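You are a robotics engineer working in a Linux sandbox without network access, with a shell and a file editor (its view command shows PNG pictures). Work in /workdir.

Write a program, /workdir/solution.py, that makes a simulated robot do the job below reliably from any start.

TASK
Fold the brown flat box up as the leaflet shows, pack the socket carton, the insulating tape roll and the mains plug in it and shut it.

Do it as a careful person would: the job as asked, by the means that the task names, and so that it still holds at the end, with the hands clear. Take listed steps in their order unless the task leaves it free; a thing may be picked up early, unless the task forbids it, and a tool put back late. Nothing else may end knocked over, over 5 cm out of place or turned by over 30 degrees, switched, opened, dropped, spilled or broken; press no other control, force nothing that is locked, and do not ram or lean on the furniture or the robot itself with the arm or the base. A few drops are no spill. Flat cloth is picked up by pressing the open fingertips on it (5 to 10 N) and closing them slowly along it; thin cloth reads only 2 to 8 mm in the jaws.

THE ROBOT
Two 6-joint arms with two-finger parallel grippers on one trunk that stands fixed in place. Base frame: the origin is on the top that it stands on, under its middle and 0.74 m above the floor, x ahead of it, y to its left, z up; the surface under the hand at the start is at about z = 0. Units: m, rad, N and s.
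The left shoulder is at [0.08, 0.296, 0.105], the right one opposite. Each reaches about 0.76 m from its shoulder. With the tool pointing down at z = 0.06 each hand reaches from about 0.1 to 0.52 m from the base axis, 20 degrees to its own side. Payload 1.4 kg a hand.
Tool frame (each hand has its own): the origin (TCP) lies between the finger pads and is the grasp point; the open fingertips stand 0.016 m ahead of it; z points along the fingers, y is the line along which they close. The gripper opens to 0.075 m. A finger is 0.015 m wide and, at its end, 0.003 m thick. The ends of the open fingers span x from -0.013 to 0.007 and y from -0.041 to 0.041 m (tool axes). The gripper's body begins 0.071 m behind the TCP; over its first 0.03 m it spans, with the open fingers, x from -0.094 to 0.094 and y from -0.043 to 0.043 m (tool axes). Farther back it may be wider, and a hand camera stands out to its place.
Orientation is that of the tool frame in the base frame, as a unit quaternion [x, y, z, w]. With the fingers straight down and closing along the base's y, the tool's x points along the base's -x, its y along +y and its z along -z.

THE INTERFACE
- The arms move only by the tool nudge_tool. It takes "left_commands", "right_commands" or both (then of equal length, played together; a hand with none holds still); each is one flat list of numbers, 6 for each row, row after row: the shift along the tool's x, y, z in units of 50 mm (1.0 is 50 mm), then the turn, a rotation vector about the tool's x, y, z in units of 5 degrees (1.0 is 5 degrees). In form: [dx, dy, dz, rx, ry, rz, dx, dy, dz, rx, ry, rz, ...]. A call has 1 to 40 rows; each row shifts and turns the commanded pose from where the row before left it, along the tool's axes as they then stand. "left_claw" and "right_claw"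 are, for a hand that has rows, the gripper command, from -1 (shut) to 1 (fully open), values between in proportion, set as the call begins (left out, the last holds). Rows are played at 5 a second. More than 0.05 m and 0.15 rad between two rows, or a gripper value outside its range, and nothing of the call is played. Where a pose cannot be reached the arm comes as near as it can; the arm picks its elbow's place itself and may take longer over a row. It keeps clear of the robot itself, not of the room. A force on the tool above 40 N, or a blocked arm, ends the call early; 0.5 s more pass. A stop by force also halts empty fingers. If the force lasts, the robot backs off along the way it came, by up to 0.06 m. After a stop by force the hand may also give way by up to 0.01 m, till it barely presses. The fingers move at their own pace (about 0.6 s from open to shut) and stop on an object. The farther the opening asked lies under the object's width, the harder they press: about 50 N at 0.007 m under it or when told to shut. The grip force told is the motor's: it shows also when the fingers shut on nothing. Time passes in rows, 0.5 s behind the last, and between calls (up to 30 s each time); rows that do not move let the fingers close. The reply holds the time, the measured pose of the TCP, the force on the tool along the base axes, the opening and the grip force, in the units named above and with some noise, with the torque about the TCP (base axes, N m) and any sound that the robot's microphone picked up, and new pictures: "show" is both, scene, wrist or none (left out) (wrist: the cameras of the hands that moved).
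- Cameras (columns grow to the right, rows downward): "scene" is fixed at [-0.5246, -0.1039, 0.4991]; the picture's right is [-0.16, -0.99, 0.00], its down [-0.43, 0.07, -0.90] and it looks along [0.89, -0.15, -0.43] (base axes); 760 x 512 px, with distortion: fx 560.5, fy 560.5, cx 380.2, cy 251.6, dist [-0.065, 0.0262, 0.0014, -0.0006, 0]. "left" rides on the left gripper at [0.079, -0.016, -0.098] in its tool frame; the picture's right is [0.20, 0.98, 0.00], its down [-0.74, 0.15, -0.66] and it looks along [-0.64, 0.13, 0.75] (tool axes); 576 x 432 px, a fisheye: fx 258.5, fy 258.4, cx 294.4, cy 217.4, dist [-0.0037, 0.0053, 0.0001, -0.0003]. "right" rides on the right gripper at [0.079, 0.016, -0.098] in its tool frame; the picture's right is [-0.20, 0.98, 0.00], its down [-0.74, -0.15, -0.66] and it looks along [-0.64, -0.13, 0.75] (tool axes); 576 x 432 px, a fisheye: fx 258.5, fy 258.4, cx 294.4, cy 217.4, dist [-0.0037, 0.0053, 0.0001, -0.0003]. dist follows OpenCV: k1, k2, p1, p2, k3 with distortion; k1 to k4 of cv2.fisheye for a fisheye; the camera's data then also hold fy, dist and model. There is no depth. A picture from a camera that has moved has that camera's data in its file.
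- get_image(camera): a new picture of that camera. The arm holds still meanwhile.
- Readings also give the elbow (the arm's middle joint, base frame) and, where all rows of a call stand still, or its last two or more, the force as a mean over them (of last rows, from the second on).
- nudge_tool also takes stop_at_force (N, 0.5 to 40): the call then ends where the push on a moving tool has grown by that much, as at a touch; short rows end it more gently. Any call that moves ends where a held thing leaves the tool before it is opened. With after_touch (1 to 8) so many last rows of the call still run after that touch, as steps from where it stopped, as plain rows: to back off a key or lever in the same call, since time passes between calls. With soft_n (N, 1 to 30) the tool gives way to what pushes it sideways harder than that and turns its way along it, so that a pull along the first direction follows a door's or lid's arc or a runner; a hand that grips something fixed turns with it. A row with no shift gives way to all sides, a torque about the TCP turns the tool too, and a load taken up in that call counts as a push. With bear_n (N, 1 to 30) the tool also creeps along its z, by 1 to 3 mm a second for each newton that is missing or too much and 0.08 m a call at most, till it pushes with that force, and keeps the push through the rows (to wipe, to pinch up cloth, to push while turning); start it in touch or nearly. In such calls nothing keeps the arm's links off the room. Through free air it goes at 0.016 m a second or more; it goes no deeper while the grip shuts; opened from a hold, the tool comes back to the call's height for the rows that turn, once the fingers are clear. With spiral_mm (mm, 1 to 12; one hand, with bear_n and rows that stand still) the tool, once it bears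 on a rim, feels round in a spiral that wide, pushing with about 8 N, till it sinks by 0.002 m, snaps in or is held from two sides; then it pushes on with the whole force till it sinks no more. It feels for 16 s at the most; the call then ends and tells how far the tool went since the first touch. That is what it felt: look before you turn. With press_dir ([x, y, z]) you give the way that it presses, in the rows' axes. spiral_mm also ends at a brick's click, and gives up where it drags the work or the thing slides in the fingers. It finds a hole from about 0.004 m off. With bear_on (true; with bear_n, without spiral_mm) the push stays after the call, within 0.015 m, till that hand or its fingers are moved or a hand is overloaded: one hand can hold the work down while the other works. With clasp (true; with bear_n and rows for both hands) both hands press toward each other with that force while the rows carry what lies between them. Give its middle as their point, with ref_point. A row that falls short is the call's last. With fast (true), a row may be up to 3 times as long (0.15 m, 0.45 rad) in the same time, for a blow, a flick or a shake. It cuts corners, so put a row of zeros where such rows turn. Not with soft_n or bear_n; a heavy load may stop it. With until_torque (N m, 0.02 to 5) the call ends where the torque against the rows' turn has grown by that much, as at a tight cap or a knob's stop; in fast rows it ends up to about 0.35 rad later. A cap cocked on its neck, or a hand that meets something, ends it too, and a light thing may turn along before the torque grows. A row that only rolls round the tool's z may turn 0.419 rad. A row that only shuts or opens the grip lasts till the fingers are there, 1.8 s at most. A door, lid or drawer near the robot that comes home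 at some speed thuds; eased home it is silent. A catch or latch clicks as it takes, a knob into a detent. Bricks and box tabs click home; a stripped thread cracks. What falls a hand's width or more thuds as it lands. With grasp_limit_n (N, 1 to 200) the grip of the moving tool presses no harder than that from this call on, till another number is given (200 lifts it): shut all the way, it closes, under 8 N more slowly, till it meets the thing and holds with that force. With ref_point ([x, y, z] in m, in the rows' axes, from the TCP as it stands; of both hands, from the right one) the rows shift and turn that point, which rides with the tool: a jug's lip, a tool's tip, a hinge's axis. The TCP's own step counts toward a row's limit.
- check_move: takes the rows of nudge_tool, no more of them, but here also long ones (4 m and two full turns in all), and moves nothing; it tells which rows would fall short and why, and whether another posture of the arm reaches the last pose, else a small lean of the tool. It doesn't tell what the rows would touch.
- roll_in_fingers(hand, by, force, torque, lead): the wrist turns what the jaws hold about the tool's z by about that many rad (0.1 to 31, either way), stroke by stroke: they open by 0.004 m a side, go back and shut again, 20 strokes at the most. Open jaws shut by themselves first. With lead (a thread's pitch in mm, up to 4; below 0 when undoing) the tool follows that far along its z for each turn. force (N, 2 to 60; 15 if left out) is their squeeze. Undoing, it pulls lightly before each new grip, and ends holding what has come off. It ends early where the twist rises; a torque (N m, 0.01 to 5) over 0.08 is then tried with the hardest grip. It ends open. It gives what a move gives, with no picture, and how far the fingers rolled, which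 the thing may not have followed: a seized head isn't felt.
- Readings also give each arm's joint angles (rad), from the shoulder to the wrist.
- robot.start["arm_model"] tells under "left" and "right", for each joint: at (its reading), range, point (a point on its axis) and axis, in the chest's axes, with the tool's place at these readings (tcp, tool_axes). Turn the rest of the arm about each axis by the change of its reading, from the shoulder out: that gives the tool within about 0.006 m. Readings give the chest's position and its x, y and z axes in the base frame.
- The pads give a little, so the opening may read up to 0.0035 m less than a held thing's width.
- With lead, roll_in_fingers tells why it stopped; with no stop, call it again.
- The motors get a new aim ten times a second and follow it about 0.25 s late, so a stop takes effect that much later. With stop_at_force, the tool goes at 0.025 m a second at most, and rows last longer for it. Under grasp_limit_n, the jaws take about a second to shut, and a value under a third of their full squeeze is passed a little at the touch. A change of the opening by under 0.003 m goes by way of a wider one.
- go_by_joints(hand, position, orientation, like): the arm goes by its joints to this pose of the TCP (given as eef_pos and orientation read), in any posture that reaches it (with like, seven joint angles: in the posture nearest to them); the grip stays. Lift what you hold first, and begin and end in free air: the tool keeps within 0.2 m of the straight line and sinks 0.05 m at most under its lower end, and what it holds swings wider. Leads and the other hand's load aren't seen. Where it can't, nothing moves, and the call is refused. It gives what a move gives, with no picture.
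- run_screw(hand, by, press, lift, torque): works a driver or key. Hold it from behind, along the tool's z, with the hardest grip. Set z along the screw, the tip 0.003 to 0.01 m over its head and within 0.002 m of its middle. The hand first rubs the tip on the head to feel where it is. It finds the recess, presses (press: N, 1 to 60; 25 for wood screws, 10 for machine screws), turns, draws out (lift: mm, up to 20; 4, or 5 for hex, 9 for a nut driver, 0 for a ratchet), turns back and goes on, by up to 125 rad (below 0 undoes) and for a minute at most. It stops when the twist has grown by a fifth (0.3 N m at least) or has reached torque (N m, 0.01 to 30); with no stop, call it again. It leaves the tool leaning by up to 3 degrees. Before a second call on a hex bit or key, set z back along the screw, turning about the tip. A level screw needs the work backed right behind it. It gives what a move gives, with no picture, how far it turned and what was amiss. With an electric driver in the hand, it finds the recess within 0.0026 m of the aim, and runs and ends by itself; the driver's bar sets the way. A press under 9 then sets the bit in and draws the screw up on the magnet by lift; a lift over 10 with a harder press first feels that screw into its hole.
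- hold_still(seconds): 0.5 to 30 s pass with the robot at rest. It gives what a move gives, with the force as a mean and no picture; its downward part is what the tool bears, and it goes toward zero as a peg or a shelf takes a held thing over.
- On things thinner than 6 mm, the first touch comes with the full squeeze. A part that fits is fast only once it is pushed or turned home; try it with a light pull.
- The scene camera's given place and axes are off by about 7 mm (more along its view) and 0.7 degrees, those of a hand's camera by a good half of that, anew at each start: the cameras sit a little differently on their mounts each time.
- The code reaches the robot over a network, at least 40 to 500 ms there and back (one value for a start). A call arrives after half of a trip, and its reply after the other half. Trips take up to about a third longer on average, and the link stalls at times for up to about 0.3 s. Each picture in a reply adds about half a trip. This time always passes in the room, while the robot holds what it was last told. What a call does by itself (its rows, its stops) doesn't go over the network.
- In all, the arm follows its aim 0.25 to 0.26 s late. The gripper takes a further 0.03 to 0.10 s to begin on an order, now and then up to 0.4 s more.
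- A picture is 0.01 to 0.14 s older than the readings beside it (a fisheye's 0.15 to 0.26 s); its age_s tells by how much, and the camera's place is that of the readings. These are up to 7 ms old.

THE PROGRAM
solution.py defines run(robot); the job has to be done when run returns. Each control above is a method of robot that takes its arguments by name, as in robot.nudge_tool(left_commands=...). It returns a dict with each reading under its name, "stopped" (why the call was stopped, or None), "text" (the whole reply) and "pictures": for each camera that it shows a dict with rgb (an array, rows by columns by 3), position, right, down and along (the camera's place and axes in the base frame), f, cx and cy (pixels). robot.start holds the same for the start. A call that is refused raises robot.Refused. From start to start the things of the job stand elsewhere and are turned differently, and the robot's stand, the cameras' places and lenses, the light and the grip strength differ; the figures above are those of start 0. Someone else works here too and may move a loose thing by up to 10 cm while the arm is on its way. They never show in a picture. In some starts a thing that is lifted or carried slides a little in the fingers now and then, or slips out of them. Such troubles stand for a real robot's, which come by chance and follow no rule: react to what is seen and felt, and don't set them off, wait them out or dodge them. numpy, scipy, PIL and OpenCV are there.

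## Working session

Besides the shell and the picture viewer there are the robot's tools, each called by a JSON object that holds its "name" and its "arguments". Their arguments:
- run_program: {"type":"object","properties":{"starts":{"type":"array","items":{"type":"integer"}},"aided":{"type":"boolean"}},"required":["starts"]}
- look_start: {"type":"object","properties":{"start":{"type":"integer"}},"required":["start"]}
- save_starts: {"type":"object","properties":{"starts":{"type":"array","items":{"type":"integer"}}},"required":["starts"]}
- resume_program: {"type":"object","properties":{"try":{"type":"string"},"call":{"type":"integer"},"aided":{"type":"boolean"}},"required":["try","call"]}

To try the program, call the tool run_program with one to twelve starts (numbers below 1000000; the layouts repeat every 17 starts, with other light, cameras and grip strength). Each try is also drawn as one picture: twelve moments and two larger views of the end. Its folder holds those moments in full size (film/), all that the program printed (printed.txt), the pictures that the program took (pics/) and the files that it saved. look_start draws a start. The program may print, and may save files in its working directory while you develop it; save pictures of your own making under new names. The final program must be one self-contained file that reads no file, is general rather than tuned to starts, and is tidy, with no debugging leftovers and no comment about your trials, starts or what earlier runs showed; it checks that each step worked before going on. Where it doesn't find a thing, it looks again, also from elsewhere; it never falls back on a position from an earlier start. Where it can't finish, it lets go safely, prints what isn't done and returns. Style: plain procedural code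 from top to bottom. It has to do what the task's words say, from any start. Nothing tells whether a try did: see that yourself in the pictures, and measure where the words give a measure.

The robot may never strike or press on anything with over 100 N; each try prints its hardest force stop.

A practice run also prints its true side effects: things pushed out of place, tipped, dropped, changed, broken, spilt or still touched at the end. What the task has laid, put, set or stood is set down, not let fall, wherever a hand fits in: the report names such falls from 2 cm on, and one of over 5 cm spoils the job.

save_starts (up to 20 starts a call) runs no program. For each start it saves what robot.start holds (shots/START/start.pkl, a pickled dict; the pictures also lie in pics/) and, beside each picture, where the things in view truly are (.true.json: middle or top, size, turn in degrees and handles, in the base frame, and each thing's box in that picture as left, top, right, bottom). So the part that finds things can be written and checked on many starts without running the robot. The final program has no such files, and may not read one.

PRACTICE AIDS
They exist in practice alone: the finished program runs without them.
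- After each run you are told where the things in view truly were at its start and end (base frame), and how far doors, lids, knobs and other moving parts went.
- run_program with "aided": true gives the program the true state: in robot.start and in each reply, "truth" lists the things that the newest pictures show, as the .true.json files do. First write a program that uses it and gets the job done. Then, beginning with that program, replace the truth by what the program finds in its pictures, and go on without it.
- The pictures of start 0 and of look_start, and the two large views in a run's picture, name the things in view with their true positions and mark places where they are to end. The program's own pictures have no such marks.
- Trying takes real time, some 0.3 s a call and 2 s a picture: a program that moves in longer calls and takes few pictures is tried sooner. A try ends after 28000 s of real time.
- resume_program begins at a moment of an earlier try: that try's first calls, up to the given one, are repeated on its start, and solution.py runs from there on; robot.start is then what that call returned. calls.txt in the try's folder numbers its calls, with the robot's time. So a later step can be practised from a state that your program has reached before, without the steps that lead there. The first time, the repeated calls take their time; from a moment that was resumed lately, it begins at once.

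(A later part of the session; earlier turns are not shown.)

```bash
cd /workdir && cat src/80_pack.py src/85_job.py; cat fin mk sm
```

```text
# ---------------------------------------------------------------- packing

PACK_PLACE = (295, -10, 90)
BERTHS = {PLUG: (-6, 0, 90), CARTON: (-53, 0, 90), TAPE: (50, 0, 0)}


def present_box(attempt):
    """Turn the box so that both hands reach into it over its sides."""
    take_box(PACK_PLACE)
    leave_box()
    look()
    return box_is_at(PACK_PLACE)


def is_packed(name):
    return np.all(np.abs(apply(inv(box_frame()), [*state["items"][name][:2], 0])[:2]) < (80, 45))


def pack(attempt):
    """Lay each thing that is still outside on the box's floor; then see whether all three are in."""
    for name, berth in BERTHS.items():
        for _ in range(4):
            if not is_packed(name):
                pose = box_frame() @ on_table(*berth)
                spots = sorted(free_spots(name, PARKING, 45), key=lambda spot: abs(spot[1]))
                carry(name, [(*pose[:2, 3], 3, heading(pose[:3, 0]))] + spots, 53)
    look()
    views = [take_view(hand) for hand in HANDS]
    for name in BERTHS:
        if not see_item(name, views):
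            find_item(name)
    return all(map(is_packed, BERTHS))


# ---------------------------------------------------------------- shutting

SHUT_PLACE = (305, -110, 22)


def at_lid(wall, lid, out, above, lean=55, opening=0, push=0):
    """A left fingertip at the lid's outside, so far out from its crease."""
    panel = panel_poses({"back wall": wall, "lid": lid})["lid"]
    point = apply(panel, [25, 106.5 + out, above])
    return at_box("left", point, leaning(-Y, lean), -X, opening, -Y, push * panel[:3, 2])


def at_corner(lid, push=0, brace=0):
    """The open left hand astride the lid's crease: one finger on the lid, the other behind the back wall."""
    lean = np.interp(lid, [50, 56, 68, 90], [53, 47, 36.5, 17])
    return at_box("left", [25, 66, 26], leaning(-Y, lean), -X, OPEN, Y, push * leaning(-Y, 90 - lid) - brace * Y)


def at_wall_top(z, down=0, brace=0, y=-54):
    return at_box("right", [-35, y, z], leaning(Y, 28), Y, force=(0, brace, -down))


def at_flap(lid, flap, before, push=0):
    """The right fingertips before the flap's outside."""
    panel = panel_poses({"back wall": 90, "lid": lid, "flap": flap})["flap"]
    return at_box("right", apply(panel, [15, 248, -before]), leaning(Y, 55) + 0.45 * X, -X, force=push * panel[:3, 2])


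def swing_lid():
    """With the box held down by its front wall, bring the lid over till its wings enter the box."""
    rest_wall, rest_lid = state["box"]["back wall"], state["box"]["lid"]
    stages = [(30, 0, 98, 55, 0, 1, 1), (60, 3, 85, 55, 0, 1, 3), (70, 3, 75, 55, OPEN, 1, 3), (88, 10, 62, 55, OPEN, 4, 6),
              (90, 25, 60, 52, OPEN, 5, 5), (90, 40, 60, 50, OPEN, 5, 3), (90, 54, 59, 48, OPEN, 5, 1)]
    way_in = [at_lid(0, 0, 160, 150), at_lid(0, 0, 160, 50), at_lid(0, 0, 140, 8), at_lid(0, 0, 100, 8)]
    if rest_lid > 22:
        stages = [(wall, min(rest_lid, 54), 60, 52, OPEN, push, 3) for wall, push in ((rest_wall, 0), (80, 2), (90, 3))]
        way_in = [shift(z * Z) @ at_lid(*stages[0][:3], -25, 52, OPEN) for z in (70, 0)]
    travel({"right": [at_wall_top(78)], "left": way_in[:1]}, {"right": 0, "left": stages[0][4]})
    move({"right": [at_wall_top(52), at_wall_top(50, 5), at_wall_top(50, 20)]}, 60)
    move({"left": way_in[1:]})
    ANG("under", *HANDS)
    for wall, lid, out, lean, opening, push, brace in stages:
        move({"left": [at_lid(wall, lid, out, -1, lean, opening, push)], "right": [at_wall_top(50, 20, brace)]},
             60, {"left": opening})
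        ANG(str((wall, lid)), *HANDS)
    move({"right": [at_wall_top(52), at_wall_top(62, y=-114)]}, 60)
    travel({"right": [at_box("right", [-10, -105, 55], -Z, -X)]})


def is_tucked():
    lid, flap = state["box"]["lid"], state["box"]["flap"]
    return lid > 75 and lid + flap > 148


def tuck_flap(attempt):
    """Bend the flap in and lower the lid a little; tell whether the flap then hangs behind the front wall."""
    move({"left": [at_corner(53, 5 - min(attempt, 1) * 3)], "right": [at_flap(60, 100, 50)]}, 60)
    state["box"].update({"back wall": 90, "lid": 53})
    see_box({"lid": 25, "flap": 40})
    if is_tucked():
        return True
    start = state["box"]["lid"]
    move({"right": [at_flap(start, state["box"]["flap"], before) for before in (15, 2)]}, 60)
    ANG("touch", *HANDS)
    for lid, flap, down, push in ((start + 2, 90, 3, 3), (60, 102, 3, 6), (66, 105, 5, 6), (73, 104, 6, 6)):
        move({"left": [at_corner(lid, down, 0.7 * push)], "right": [at_flap(lid, flap, 2, push)]}, 40)
        ANG(str((round(lid), flap)), *HANDS)
    move({"left": [at_corner(75, 6, 4), at_corner(75, 6), at_corner(73, 5)],
          "right": [at_flap(73, 102, 2, 5), at_flap(72, 98, 2), at_flap(68, 100, 45)]}, 60)
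    ANG("off", "left")
    state["box"].update(lid=75, flap=85)
    see_box({"lid": 15, "flap": 30})
    return is_tucked()


def shut(attempt):
    """Swing the lid over, tuck its flap in, and hold it down a while so that its creases set."""
    travel({"left": [at_height(rest_pose("left"), 140)]})
    take_box(SHUT_PLACE)
    leave_box()
    swing_lid()
    if any(map(tuck_flap, range(4))):
        move({"left": [at_corner(92, 12)]}, 40)
        ANG("down", "left")
        wait(25)
        move({"left": [at_corner(90)]}, 40)
        state["box"].update(lid=88, flap=90)
    move({"left": [shift(box_frame()[:3, :3] @ [0, 40, 80]) @ true_pose("left")]}, 40)
    rise("right", height=110)
    rest("right")
    wait(10)
    look({"back wall": 50, "lid": 50, "flap": 50})
    return state["box"]["back wall"] + state["box"]["lid"] > 172




# ---------------------------------------------------------------- the job

def prepare(attempt):
    """Calibrate on the flat box, clear the space between the arms and slide the box there."""
    views = survey()
    for name in SOLIDS:
        find_item(name, views)
    state["table"] = bare_table(views)
    make_room()
    bring_blank()
    state["table"] |= bare_table(survey())
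    return box_is_at(FLAT_PLACE)


STEPS = [
    ("laying the flat box between the arms", prepare),
    ("folding the right side", fold_side, 1),
    ("folding the left side", fold_side, -1),
    ("folding the ears", fold_ears),
    ("turning the box", turn_box),
    ("creasing the front wall", crease_front),
    ("locking the front wall", lock_front),
    ("raising the back wall", raise_lid),
    *((f"folding the {name}", fold_tab, name) for name in TABS),
    ("turning the box for packing", present_box),
    ("packing the three things", pack),
    ("shutting the box", shut),
]


def begin(robot):
    state.update(robot=robot, reply=robot.start, adrift=set(HANDS), errors=unpack_errors(np.zeros(42)),
                 clicks=0, sightings=[], places=[], items={}, box=dict.fromkeys(PANELS, 0.0))
    state["command"] = {hand: read_pose(hand) for hand in HANDS}


def let_go():
    """Take all push off, open the fingers and bring each hand back to rest."""
    for hand in HANDS:
        with suppress(state["robot"].Refused):
            move({hand: [true_pose(hand)]})
            set_jaws(hand, min(read_opening(hand) + 18, OPEN))
            rise(hand, height=130)
    for hand in HANDS:
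        with suppress(state["robot"].Refused):
            rest(hand)


def do_step(step, arguments):
    """Try a step until its own check passes."""
    for attempt in range(5):
        try:
            if step(*arguments, attempt):
                return True
        except (GiveUp, state["robot"].Refused) as trouble:
            print("Trouble:", trouble)
            let_go()
    return False


def run(robot):
    begin(robot)
    for index, (_, step, *arguments) in enumerate(STEPS):
        if not do_step(step, arguments):
            let_go()
            print("Not done:", "; ".join(text for text, *_ in STEPS[index:]))
            return
    rest(*HANDS)
    print("The box is folded, packed and shut.")
#!/usr/bin/env python3
# build the clean solution.py
import glob,re
s=''.join(open(f).read().strip('\n')+'\n\n\n' for f in sorted(glob.glob('/workdir/src/[1-8]*.py')))
s=''.join(l for l in s.splitlines(True) if not re.match(r'\s*(DEBUG|CHECK|ANG|FIT|ITEM|MARK|SNAP)\(',l))
s=s.replace(' as refusal:',':')
s=re.sub(r'\n{4,}','\n\n\n',s).rstrip('\n')+'\n'
assert not re.search(r'\b(DEBUG|CHECK|ANG|FIT|ITEM|MARK|SNAP|TRUE_PLACE|TRUTH)\b',s)
compile(s,'solution.py','exec');open('/workdir/solution.py','w').write(s);print(len(s.splitlines()),'lines')
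#!/bin/bash
# usage: ./mk exp_file [mark.pkl ...]
cd /workdir
e=$1; shift
cat src/[1-8]*.py dev/dbg.py > solution.py
if [ -n "$1" ]; then
  echo "BLOB = {}" >> solution.py
  for p in "$@"; do
    n=$(basename $p .pkl); n=${n#m}
    t=$(grep "^MARK .* $n t " $(dirname $p)/log.txt | tail -1 | awk '{print $NF}')
    echo "BLOB[$t] = '$(gzip -c $p | base64 -w0)'" >> solution.py
  done
fi
cat $e >> solution.py
python3 -m py_compile solution.py
#!/bin/bash
# sm NNN : one-line summary per start
for d in /workdir/runs/$1*; do
echo "$(basename $d): $(grep -E '^MARK [a-z_]*\(' $d/log.txt | grep -vE '[( ]0,?\) ' | sed -E 's/^MARK //; s/ t [0-9.]+//' | tr '\n' ' ') | $(grep -E '^PRINT|Error' $d/log.txt | cut -c7-90 | tr '\n' ' ') $(grep '^MARK' $d/log.txt | tail -1 | cut -c6-)"
done
```

```bash
cd /workdir && cat src/30_cameras.py src/40_blank.py src/50_model.py src/55_fit.py
```

```text
# ---------------------------------------------------------------- the cameras

CAMERAS = ("scene", *HANDS)
CELL = 5
PLAN = np.dstack([*np.mgrid[-300:900:CELL, -800:800:CELL], np.zeros((1200 // CELL, 1600 // CELL))])


def make_view(name, picture):
    """A picture with its lens, the camera's place as told and a map of its colours."""
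    told = shift(1000 * np.array(picture["position"]))
    axes = np.c_[picture["right"], picture["down"], picture["along"]]
    told[:3, :3] = Rotation.from_matrix(axes).as_matrix()
    rgb = cv2.GaussianBlur(picture["rgb"].astype(np.float32), (0, 0), 0.7)
    view = {"name": name, "rgb": rgb, "told": told, "fisheye": picture.get("model") == "fisheye",
            "focal": np.array([picture["f"], picture.get("fy", picture["f"])]),
            "centre": np.array([picture["cx"], picture["cy"]]),
            "dist": np.array(picture.get("dist", np.zeros(5)), float)}
    if name in HANDS:
        view["joints"] = inverse(name, read_pose(name))[0]
        view["told"] = inv(read_pose(name)) @ told
    view["pose"] = camera_pose(view, state["errors"])
    return {**view, **card_maps(rgb)}


def card_maps(rgb):
    """For each pixel: 1 for card and -1 for green, and the slope of the brightness on the card."""
    card = is_card(rgb).astype(np.float32)
    light = np.log(rgb[..., 0] + 15)
    slope = np.dstack([*np.gradient(light)[::-1], cv2.dilate(card, np.ones((3, 3)))])
    return {"card": card - is_green(rgb), "slope": slope}


def camera_pose(view, errors):
    name = view["name"]
    pose = view["told"] @ from_vector(errors[name]["mount"])
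    return calibrated(name, view["joints"], errors) @ pose if name in HANDS else pose


def take_view(name):
    return make_view(name, ask("get_image", camera=name)["pictures"][name])


def project(view, points):
    local = apply(inv(view["pose"]), points)
    k = view["dist"]
    if view["fisheye"]:
        angle = np.arctan2(norm(local[..., :2], axis=-1, keepdims=True), local[..., 2:])
        flat = unit(local[..., :2]) * angle * np.polyval([k[3], k[2], k[1], k[0], 1], angle**2)
    else:
        flat = local[..., :2] / np.maximum(local[..., 2:], 1)
        r2 = np.minimum(np.sum(flat**2, axis=-1, keepdims=True), 2)
        skew = np.array([k[3], k[2]])
        flat = flat * (np.polyval([k[4], k[1], k[0], 1], r2) + 2 * (np.clip(flat, -2, 2) @ skew)[..., None]) + r2 * skew
    return flat * view["focal"] + view["centre"]


def sample(image, pixels):
    pixels = np.clip(pixels, -9, 9999).astype(np.float32)
    return cv2.remap(image, pixels[..., 0], pixels[..., 1], cv2.INTER_LINEAR)


def plan_pixels(view, height):
    """Where each cell of the table's plan, raised to this height, lies in the picture."""
    return project(view, PLAN + height * Z)


def steepness(view):
    return unit(view["pose"][:3, 3] - PLAN)[..., 2]


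def cell_of(point):
    return tuple(np.round((point[:2] - PLAN[0, 0, :2]) / CELL).astype(int))


def redness(rgb):
    return (rgb[..., 0] - rgb[..., 1]) / (rgb[..., 0] + rgb[..., 1] + 10)


def blueness(rgb):
    return (rgb[..., 2] - rgb[..., 1]) / (rgb[..., 2] + rgb[..., 1] + 10)


def is_card(rgb):
    return (redness(rgb) > 0.03) & (rgb[..., 2] > 0.35 * rgb[..., 1]) & (rgb[..., 2] < 0.88 * rgb[..., 1])


def is_green(rgb):
    return (redness(rgb) < -0.08) & (rgb[..., 1] > rgb[..., 2])


def is_plain_green(rgb):
    """Smooth green, as the table has it and the tiled floor has not."""
    light = np.log(cv2.blur(rgb[..., 0], (3, 3)) + 15)
    rough = cv2.morphologyEx(light, cv2.MORPH_GRADIENT, np.ones((3, 3))) > 0.07
    plain = is_green(rgb) & (redness(rgb) > -0.27) & (blueness(rgb) > -0.21) & ~rough
    return cv2.morphologyEx(plain.astype(np.uint8), cv2.MORPH_OPEN, np.ones((9, 9)))


# ---------------------------------------------------------------- the flat blank

HALF_OUTLINE = [(0, -156), (34, -156), (34, -159), (68, -159), (68, -156), (87, -156), (89.5, -113.5),
                (89.5, -106.5), (91.5, -106.5), (91.5, -58.5), (94.5, -58.5), (94.5, -115.7), (125, -115.7),
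                (135.5, -96), (135.5, -58.5), (137, -58.5), (137, 58.5), (135.3, 58.5), (135.1, 93), (125, 112.2),
                (94.5, 112.2), (94.5, 58.5), (91.5, 58.5), (91.5, 106.6), (87.5, 106.6), (87.5, 113), (100.5, 120),
                (113, 133), (124.4, 155), (124.4, 200.5), (87.5, 215), (87.5, 220), (83, 220), (71, 258), (0, 258)]
OUTLINE = np.array([(x, y, 3) for x, y in HALF_OUTLINE] + [(-x, y, 3) for x, y in HALF_OUTLINE[-2:0:-1]])


def edge_points(corners, gap):
    """Points along a closed polygon, and the direction of the edge at each."""
    points, directions = [], []
    for a, b in zip(corners, np.roll(corners, -1, axis=0)):
        for distance in np.arange(3, norm(b - a) - 2, gap):
            points.append(a + distance * unit(b - a))
            directions.append(unit(b - a))
    return np.array(points), np.array(directions)


def find_footprint(views, shapes, yaws):
    """The x, y and yaw at which these shapes best cover card colour on the table, and the share that agrees."""
    plans = [sample(view["card"], plan_pixels(view, 3)) * np.maximum(steepness(view) - 0.35, 0)**2 for view in views]
    evidence, radius = np.sign(sum(plans)).astype(np.float32), 58
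    best, place = -2, None
    for yaw in yaws:
        footprint = np.zeros((2 * radius + 1,) * 2, np.float32)
        for shape in shapes:
            cv2.fillPoly(footprint, [np.round(apply(turn(Z, yaw), shape)[:, 1::-1] / CELL + radius).astype(np.int32)], 1)
        _, score, _, (column, row) = cv2.minMaxLoc(cv2.filter2D(evidence, -1, footprint / footprint.sum()))
        if score > best:
            best, place = score, np.r_[PLAN[row, column, :2], wrap(yaw)]
    return place, best


def match_outline(view, points, directions, window):
    """For points on the card's rim, the nearby pixel where card gives way to green."""
    pixels = project(view, points)
    along = unit(project(view, points + directions) - pixels)
    normals = np.c_[-along[:, 1], along[:, 0]]
    offsets = np.arange(-window - 3, window + 3.01, 0.5)
    rgb = sample(view["rgb"], pixels[:, None] + normals[:, None] * offsets[:, None])
    drop = rgb[:, 5:-7, 0] - rgb[:, 7:-5, 0]
    rim = drop * is_card(rgb[:, :-12]) * is_green(rgb[:, 12:])
    i, k = np.arange(len(points)), np.clip(np.argmax(rim, axis=1), 1, drop.shape[1] - 2)
    before, peak, after = drop[i, k - 1], drop[i, k], drop[i, k + 1]
    offset = offsets[k + 6] + np.clip(0.25 * (before - after) / np.minimum(before - 2 * peak + after, -1e-3), -1, 1)
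    return rim[i, k] > 8, pixels + normals * offset[:, None], normals


def sight_blank(view, place):
    """The camera's pose in the flat blank's frame, with its covariance; None if the outline is not seen."""
    points, directions = edge_points(OUTLINE, 4)
    guess = inv(on_table(*place)) @ view["pose"]
    change = np.zeros(6)
    for window in (40, 25, 12, 6, 3, 2.5) if view["fisheye"] else (12, 6, 3, 2):
        seen, pixels, normals = match_outline(dict(view, pose=guess @ from_vector(change)), points, directions, window)
        if seen.sum() < 50:
            return None

        def misfit(v):
            gaps = project(dict(view, pose=guess @ from_vector(v)), points[seen]) - pixels[seen]
            return np.r_[np.sum(gaps * normals[seen], axis=1), v[:3] * window / 60]

        fit = least_squares(misfit, change, loss="cauchy", f_scale=window / 6, x_scale=[3, 3, 3, 1, 1, 1])
        change = fit.x
    if np.median(np.abs(fit.fun)) > 0.6:
        return None
    return guess @ from_vector(change), inv(fit.jac.T @ fit.jac)


def unpack_errors(v):
    """The errors of the arms and cameras, from numbers in units of their usual size."""
    errors = {"scene": {"mount": v[36:42] * [7, 7, 12, 0.7, 0.7, 0.7]}}
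    for hand, part in zip(HANDS, v[:36].reshape(2, 3, 6)):
        errors[hand] = {"joints": part[0] * [0.015, 0.015, 0.015, 0.04, 0.04, 0.04],
                        "base": part[1] * [3, 3, 3, 0.5, 0.5, 0.5], "mount": part[2] * [3, 3, 3, 0.3, 0.3, 0.3]}
    return errors


def calibrate(sightings, places):
    """Fit the errors of the arms and cameras, and the blank's places, to all sightings of the blank."""
    def blanks(v):
        return np.array(places) + v[42:].reshape(-1, 3) * [50, 50, 10]

    def misfit(v):
        errors, frames = unpack_errors(v), [on_table(*place) for place in blanks(v)]
        gaps = [v]
        for view, index, pose, covariance in sightings:
            slack = np.diag([0.3, 0.3, 0.3, 0.01, 0.01, 0.01]) * (1 if view["name"] in HANDS else 0.3)
            gap = to_vector(inv(frames[index] @ pose) @ camera_pose(view, errors))
            gap = np.linalg.solve(np.linalg.cholesky(covariance / 2 + slack), gap)
            gaps.append(gap / np.sqrt(1 + norm(gap) / 8))
        return np.concatenate(gaps)

    v = np.zeros(42 + 3 * len(places))
    for _ in range(2):
        v = least_squares(misfit, v, x_scale=30, max_nfev=10).x
        gaps = norm(misfit(v)[len(v):].reshape(-1, 6), axis=1)
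        DEBUG("calib", np.round(gaps, 1), np.round(blanks(v), 1))
        sightings[:] = [sighting for sighting, gap in zip(sightings, gaps) if gap < 6]
    state["errors"] = unpack_errors(v)
    return list(blanks(v))


def rest_pose(hand, y=260, inward=30):
    ahead = np.array([cos(inward), -SIGN[hand] * sin(inward), 0])
    return aim([300, y * SIGN[hand], 125], leaning(ahead, 10), -ahead)


def rest(*hands):
    travel({hand: [rest_pose(hand)] for hand in hands}, {hand: 0 for hand in hands})


def survey_poses(hand, place):
    """Varied poses from which the hand's camera sees the blank."""
    poses = []
    for x, y, lean, sway, roll, height in (
            (0, 30, 25, 0, 0, 150), (0, -50, 5, 0, -70, 90), (70, -40, 35, 30, 50, 70), (0, 60, 5, 0, 70, 90),
            (-70, -40, 35, -30, -50, 70), (0, 120, 20, 25, -30, 110), (0, -60, 20, -25, 30, 110),
            (-70, 60, 45, 0, 90, 80), (70, 60, 45, 0, -90, 80), (0, -90, 0, 0, 0, 70)):
        target = apply(on_table(*place), [x, y, 0])
        for extra, nearer in ((0, 0), (15, 0), (-15, 0), (0, 100), (0, 200)):
            facing = turn(Z, heading(target - SHOULDER[hand])) @ turn(Y, -lean - extra) @ turn(X, sway) @ turn(Z, roll)
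            pose = shift(target) @ facing @ aim([0, 0, 0], -Z, -X)
            sight = pose[:3, :3] @ [-0.35, 0, 0.94]
            pose = pose @ shift(-35 * X)
            pose = shift(sight * (height - pose[2, 3]) / sight[2]) @ pose
            pose[:2, 3] += nearer * unit(SHOULDER[hand] - target)[:2]
            if reachable(hand, pose) and pose[0, 3] < 370 and -100 < SIGN[hand] * pose[1, 3] < 400:
                poses.append(pose)
                break
    return sorted(poses, key=lambda pose: inverse(hand, pose)[0][5])


def look_for_blank():
    """The flat blank's place as seen from the resting hands, and the pictures."""
    rest(*HANDS)
    views = [take_view(name) for name in CAMERAS]
    place, share = find_footprint(views, [OUTLINE], range(0, 360, 3))
    if share < 0.6:
        views += look_around()
        place, share = find_footprint(views, [OUTLINE], range(0, 360, 3))
    DEBUG("blank", place, round(share, 2), TRUE_PLACE())
    if share < 0.6:
        raise GiveUp("the flat box is not to be seen")
    return place, views


def look_around():
    """Pictures from other places: along the table to both sides, and with each arm out of the way."""
    views = []
    for hand in HANDS:
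        for x, y, facing in ((270, 220, 75), (240, 60, -100)):
            ahead = np.array([cos(facing), SIGN[hand] * sin(facing), 0])
            travel({hand: [aim([x, y * SIGN[hand], 115], leaning(X, 5), -ahead)] * 3}, {hand: 0})
            views += [take_view(hand), take_view("scene")]
        rest(hand)
    return views


def survey():
    """Look at the blank from many poses and calibrate on it; again, if it was moved meanwhile."""
    place, _ = look_for_blank()
    for _ in range(3):
        views = []
        for hand in HANDS:
            for pose in survey_poses(hand, place):
                travel({hand: [pose] * 3})
                views.append(take_view(hand))
            rest(hand)
        before, (place, last_views) = place, look_for_blank()
        if norm(place[:2] - before[:2]) < 12 and abs(wrap(place[2] - before[2])) < 5:
            break
    views += last_views
    for view in views:
        found = sight_blank(view, place)
        if found:
            state["sightings"].append((view, len(state["places"]), *found))
    DEBUG("survey", len(views), "views", "".join(v[0]["name"][0] for v in state["sightings"]))
    state["places"] = calibrate(state["sightings"], state["places"] + [place])
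    state["box"].update(zip(PLACE, state["places"][-1]))
    return [dict(view, pose=camera_pose(view, state["errors"])) for view in views]


# ---------------------------------------------------------------- the box as hinged panels
# Box frame: origin under the middle of the floor, x toward the right side, y toward the lid.
# A panel: its parent, a point on its hinge, the hinge's axis and its outline on the flat blank.

def strip(near, far, near_half, far_half):
    return [(-near_half, near), (near_half, near), (far_half, far), (-far_half, far)]


PANELS = {
    "floor": (None, (0, 0), X, strip(-61.5, 61.5, 91.5, 91.5)),
    "front wall": ("floor", (0, -61.5), -X, strip(-61.5, -106.5, 91.5, 91.5)),
    "wall top": ("front wall", (0, -106.5), -X, strip(-106.5, -113.5, 89.5, 89.5)),
    "inner wall": ("wall top", (0, -113.5), -X, strip(-113.5, -156, 89.5, 87)),
    "back wall": ("floor", (0, 61.5), X, strip(61.5, 106.5, 91.5, 91.5)),
    "lid": ("back wall", (0, 106.5), X, strip(106.5, 220, 87.5, 87.5)),
    "flap": ("lid", (0, 220), X, strip(220, 258, 83, 71)),
}
PLACE = ("x", "y", "yaw")
END = {1: "right ", -1: "left "}
for end, prefix in END.items():
    for part, parent, hinge, axis, corners in (
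            ("side", "floor", (91.5, 0), -end * Y, [(91.5, -58.5), (137, -58.5), (137, 58.5), (91.5, 58.5)]),
            ("front ear", prefix + "side", (0, -58.3), -X,
             [(94.5, -58.3), (94.5, -115.7), (125, -115.7), (135.5, -96), (135.5, -58.3)]),
            ("back ear", prefix + "side", (0, 58.3), X,
             [(94.5, 58.3), (135.3, 58.3), (135.1, 93), (125, 112.2), (94.5, 112.2)]),
            ("wing", "lid", (86, 0), -end * Y,
             [(86, 112.2), (100.5, 120), (113, 133), (124.4, 155), (124.4, 200.5), (86, 215.6)])):
        PANELS[prefix + part] = (parent, (end * hinge[0], hinge[1]), axis, [(end * x, y) for x, y in corners])


def panel_poses(angles):
    """For each panel, what takes its points from the flat blank to the box folded by these angles."""
    poses = {None: np.eye(4)}
    for name, (parent, hinge, axis, _) in PANELS.items():
        poses[name] = poses[parent] @ turn(axis, angles.get(name, 0), (*hinge, 1.5))
    return poses


def box_place():
    return np.array([state["box"][key] for key in PLACE])


def box_frame():
    return on_table(*box_place())


def at_box(hand, point, along, camera_side, opening=0, finger=-Z, force=(0, 0, 0)):
    """A pose given in the box frame. With open jaws, the point is the tip of the finger on the named side."""
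    pose = aim(point, along, camera_side)
    pose = box_frame() @ pose @ shift(-np.sign(pose[:3, 1] @ finger) * opening / 2 * Y)
    CHECK(hand, pose, opening)
    return pressing(hand, pose, box_frame()[:3, :3] @ force)


def card_mesh():
    """The panels as arrays: their rings for drawing, their bounding lines, and points along their edges."""
    rings, bounds, edges = [], [], []
    for index, (_, _, _, corners) in enumerate(PANELS.values()):
        corners = np.c_[cv2.convexHull(np.float32(corners))[:, 0], np.full(len(corners), 1.5)]
        ahead = np.roll(corners, -1, axis=0)
        ring = np.concatenate([np.linspace(a, b, 2 + int(norm(b - a) / 25))[:-1] for a, b in zip(corners, ahead)])
        rings.append([np.pad(ring, ((0, 28 - len(ring)), (0, 0)), "edge") + z * Z for z in (-1.5, 0, 1.5)])
        outward = np.cross(unit(ahead - corners), Z)
        bounds.append(np.resize(np.c_[outward[:, :2], -np.sum(outward * corners, axis=1)], (6, 3)))
        points, directions = edge_points(corners, 6)
        edges.append(np.c_[np.full(len(points), index), points, directions])
    edges = np.concatenate(edges)
    return np.array(rings), np.array(bounds), edges[:, 0].astype(int), edges[:, 1:4], edges[:, 4:]


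RINGS, BOUNDS, EDGE_PANEL, EDGE_POINT, EDGE_DIRECTION = card_mesh()


def cover_score(view, poses):
    """How much card colour the panels cover in the picture, less the green that they cover."""
    rings = RINGS @ poses[:, None, :3, :3].swapaxes(2, 3) + poses[:, None, None, :3, 3]
    mask = np.zeros(view["card"].shape, np.uint8)
    for ring in np.round(8 * project(view, rings)).astype(np.int32).reshape(-1, RINGS.shape[2], 2):
        cv2.fillPoly(mask, [ring], 1, shift=3)
    return cv2.mean(view["card"], mask)[0] * cv2.countNonZero(mask)


def edge_score(view, poses):
    """How well the panels' visible edges lie on steps of brightness."""
    eye, back = view["pose"][:3, 3], inv(poses)
    rotations = poses[EDGE_PANEL, :3, :3]
    points = (rotations @ EDGE_POINT[..., None])[..., 0] + poses[EDGE_PANEL, :3, 3]
    directions = (rotations @ EDGE_DIRECTION[..., None])[..., 0]
    near = (back[:, :3, :3] @ eye + back[:, :3, 3])[:, None]
    far = (points + 4 * unit(eye - points)) @ back[:, :3, :3].swapaxes(1, 2) + back[:, None, :3, 3]
    part = (near[..., 2:] - 1.5) / (near[..., 2:] - far[..., 2:] + 1e-9)
    crossing = (near + part * (far - near))[..., :2] @ BOUNDS[..., :2].swapaxes(1, 2) + BOUNDS[:, None, :, 2]
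    seen = ~np.any((crossing.max(axis=2) < 0) & (part[..., 0] > 0) & (part[..., 0] < 1), axis=0)
    faces = points[seen] + np.array([-1.5, 1.5])[:, None, None] * rotations[seen, :, 2]
    pixels = project(view, faces)
    along = unit(project(view, faces + directions[seen]) - pixels)
    slope = sample(view["slope"], pixels)
    across = np.abs(slope[..., 0] * along[..., 1] - slope[..., 1] * along[..., 0])
    lengthwise = np.abs(np.sum(slope[..., :2] * along, axis=-1))
    return np.sum(slope[..., 2] * (across / (across + lengthwise + 0.03) - 0.25))


def box_score(views, box):
    frame = on_table(box["x"], box["y"], box["yaw"])
    poses = frame @ np.array(list(panel_poses(box).values())[1:])
    score = 0
    for view in views:
        pixel_size = norm(view["pose"][:3, 3] - frame[:3, 3]) / view["focal"][0]
        score += cover_score(view, poses) * pixel_size + edge_score(view, poses) * 8 / max(pixel_size, 1)
    return score


def variants(box, name, change, spans):
    """The box with one value changed; also with the next panel keeping its direction, if that is being fitted too."""
    changed = {**box, name: box[name] + change}
    followers = [child for child in spans if child in PANELS and PANELS[child][0] == name and
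                 PANELS[child][2] @ PANELS[name][2]]
    boxes = [changed] + [{**changed, child: box[child] - change} for child in followers]
    return [box for box in boxes if all(-5 < box[key] < 125 for key in spans if key in PANELS)]


def fit_box(views, box, spans):
    """Fit the box's place and the named folds to the pictures; spans tells how far each may be off."""
    best = box_score(views, box)
    for share, count in ((1, 8), (0.5, 6), (0.15, 3), (0.05, 2)):
        for name, span in spans.items():
            reach = max(span * share, 0.6 if name in PLACE else 2)
            steps = count if name in PLACE else max(count // 2, int(reach / 3.5))
            for trial in [v for change in np.linspace(-reach, reach, 2 * steps) for v in variants(box, name, change, spans)]:
                score = box_score(views, trial)
                if score > best + 0.3 * abs(trial[name] - box[name]):
                    best, box = score, trial
    return dict(box)


def see_box(folds=None, cameras=CAMERAS):
    """Bring the box's place and the named folds up to date from new pictures; search widely if it has moved."""
    views = [take_view(camera) for camera in cameras]
    before = state["box"]
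    box = fit_box(views, before, {**(folds or {}), "x": 10, "y": 10, "yaw": 4})
    if any(abs(box[key] - before[key]) > limit for key, limit in zip(PLACE, (9, 9, 3.5))):
        shapes = [apply(pose, ring) for pose, ring in zip(list(panel_poses(before).values())[1:], RINGS[:, 1])]
        place, _ = find_footprint(views, shapes, before["yaw"] + np.arange(-60, 61, 4))
        guesses = [{**before, **dict(zip(PLACE, guess))} for guess in (place, [box[key] for key in PLACE])]
        guesses = [fit_box(views, guess, {"x": 30, "y": 30, "yaw": 12}) for guess in guesses]
        box = max(guesses, key=lambda guess: box_score(views, guess))
        box = fit_box(views, box, {**(folds or {}), "x": 10, "y": 10, "yaw": 4})
    state["box"] = box
    FIT(folds or ())


def look_pose(hand, y=0):
    """High over the box, with the hand camera looking down on the point that lies so far toward the lid."""
    outward = (apply(box_frame(), y * Y) - SHOULDER[hand]) * (1, 1, 0)
    point = SHOULDER[hand] + unit(outward) * np.clip(norm(outward) - 130, 240, 400)
    return at_height(aim(point, leaning(outward, 25), -outward), 150)


def look(folds=None, hands=HANDS, y=0):
    travel({hand: [look_pose(hand, y)] * 3 for hand in hands}, dict.fromkeys(hands, 0))
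    see_box(folds)
```

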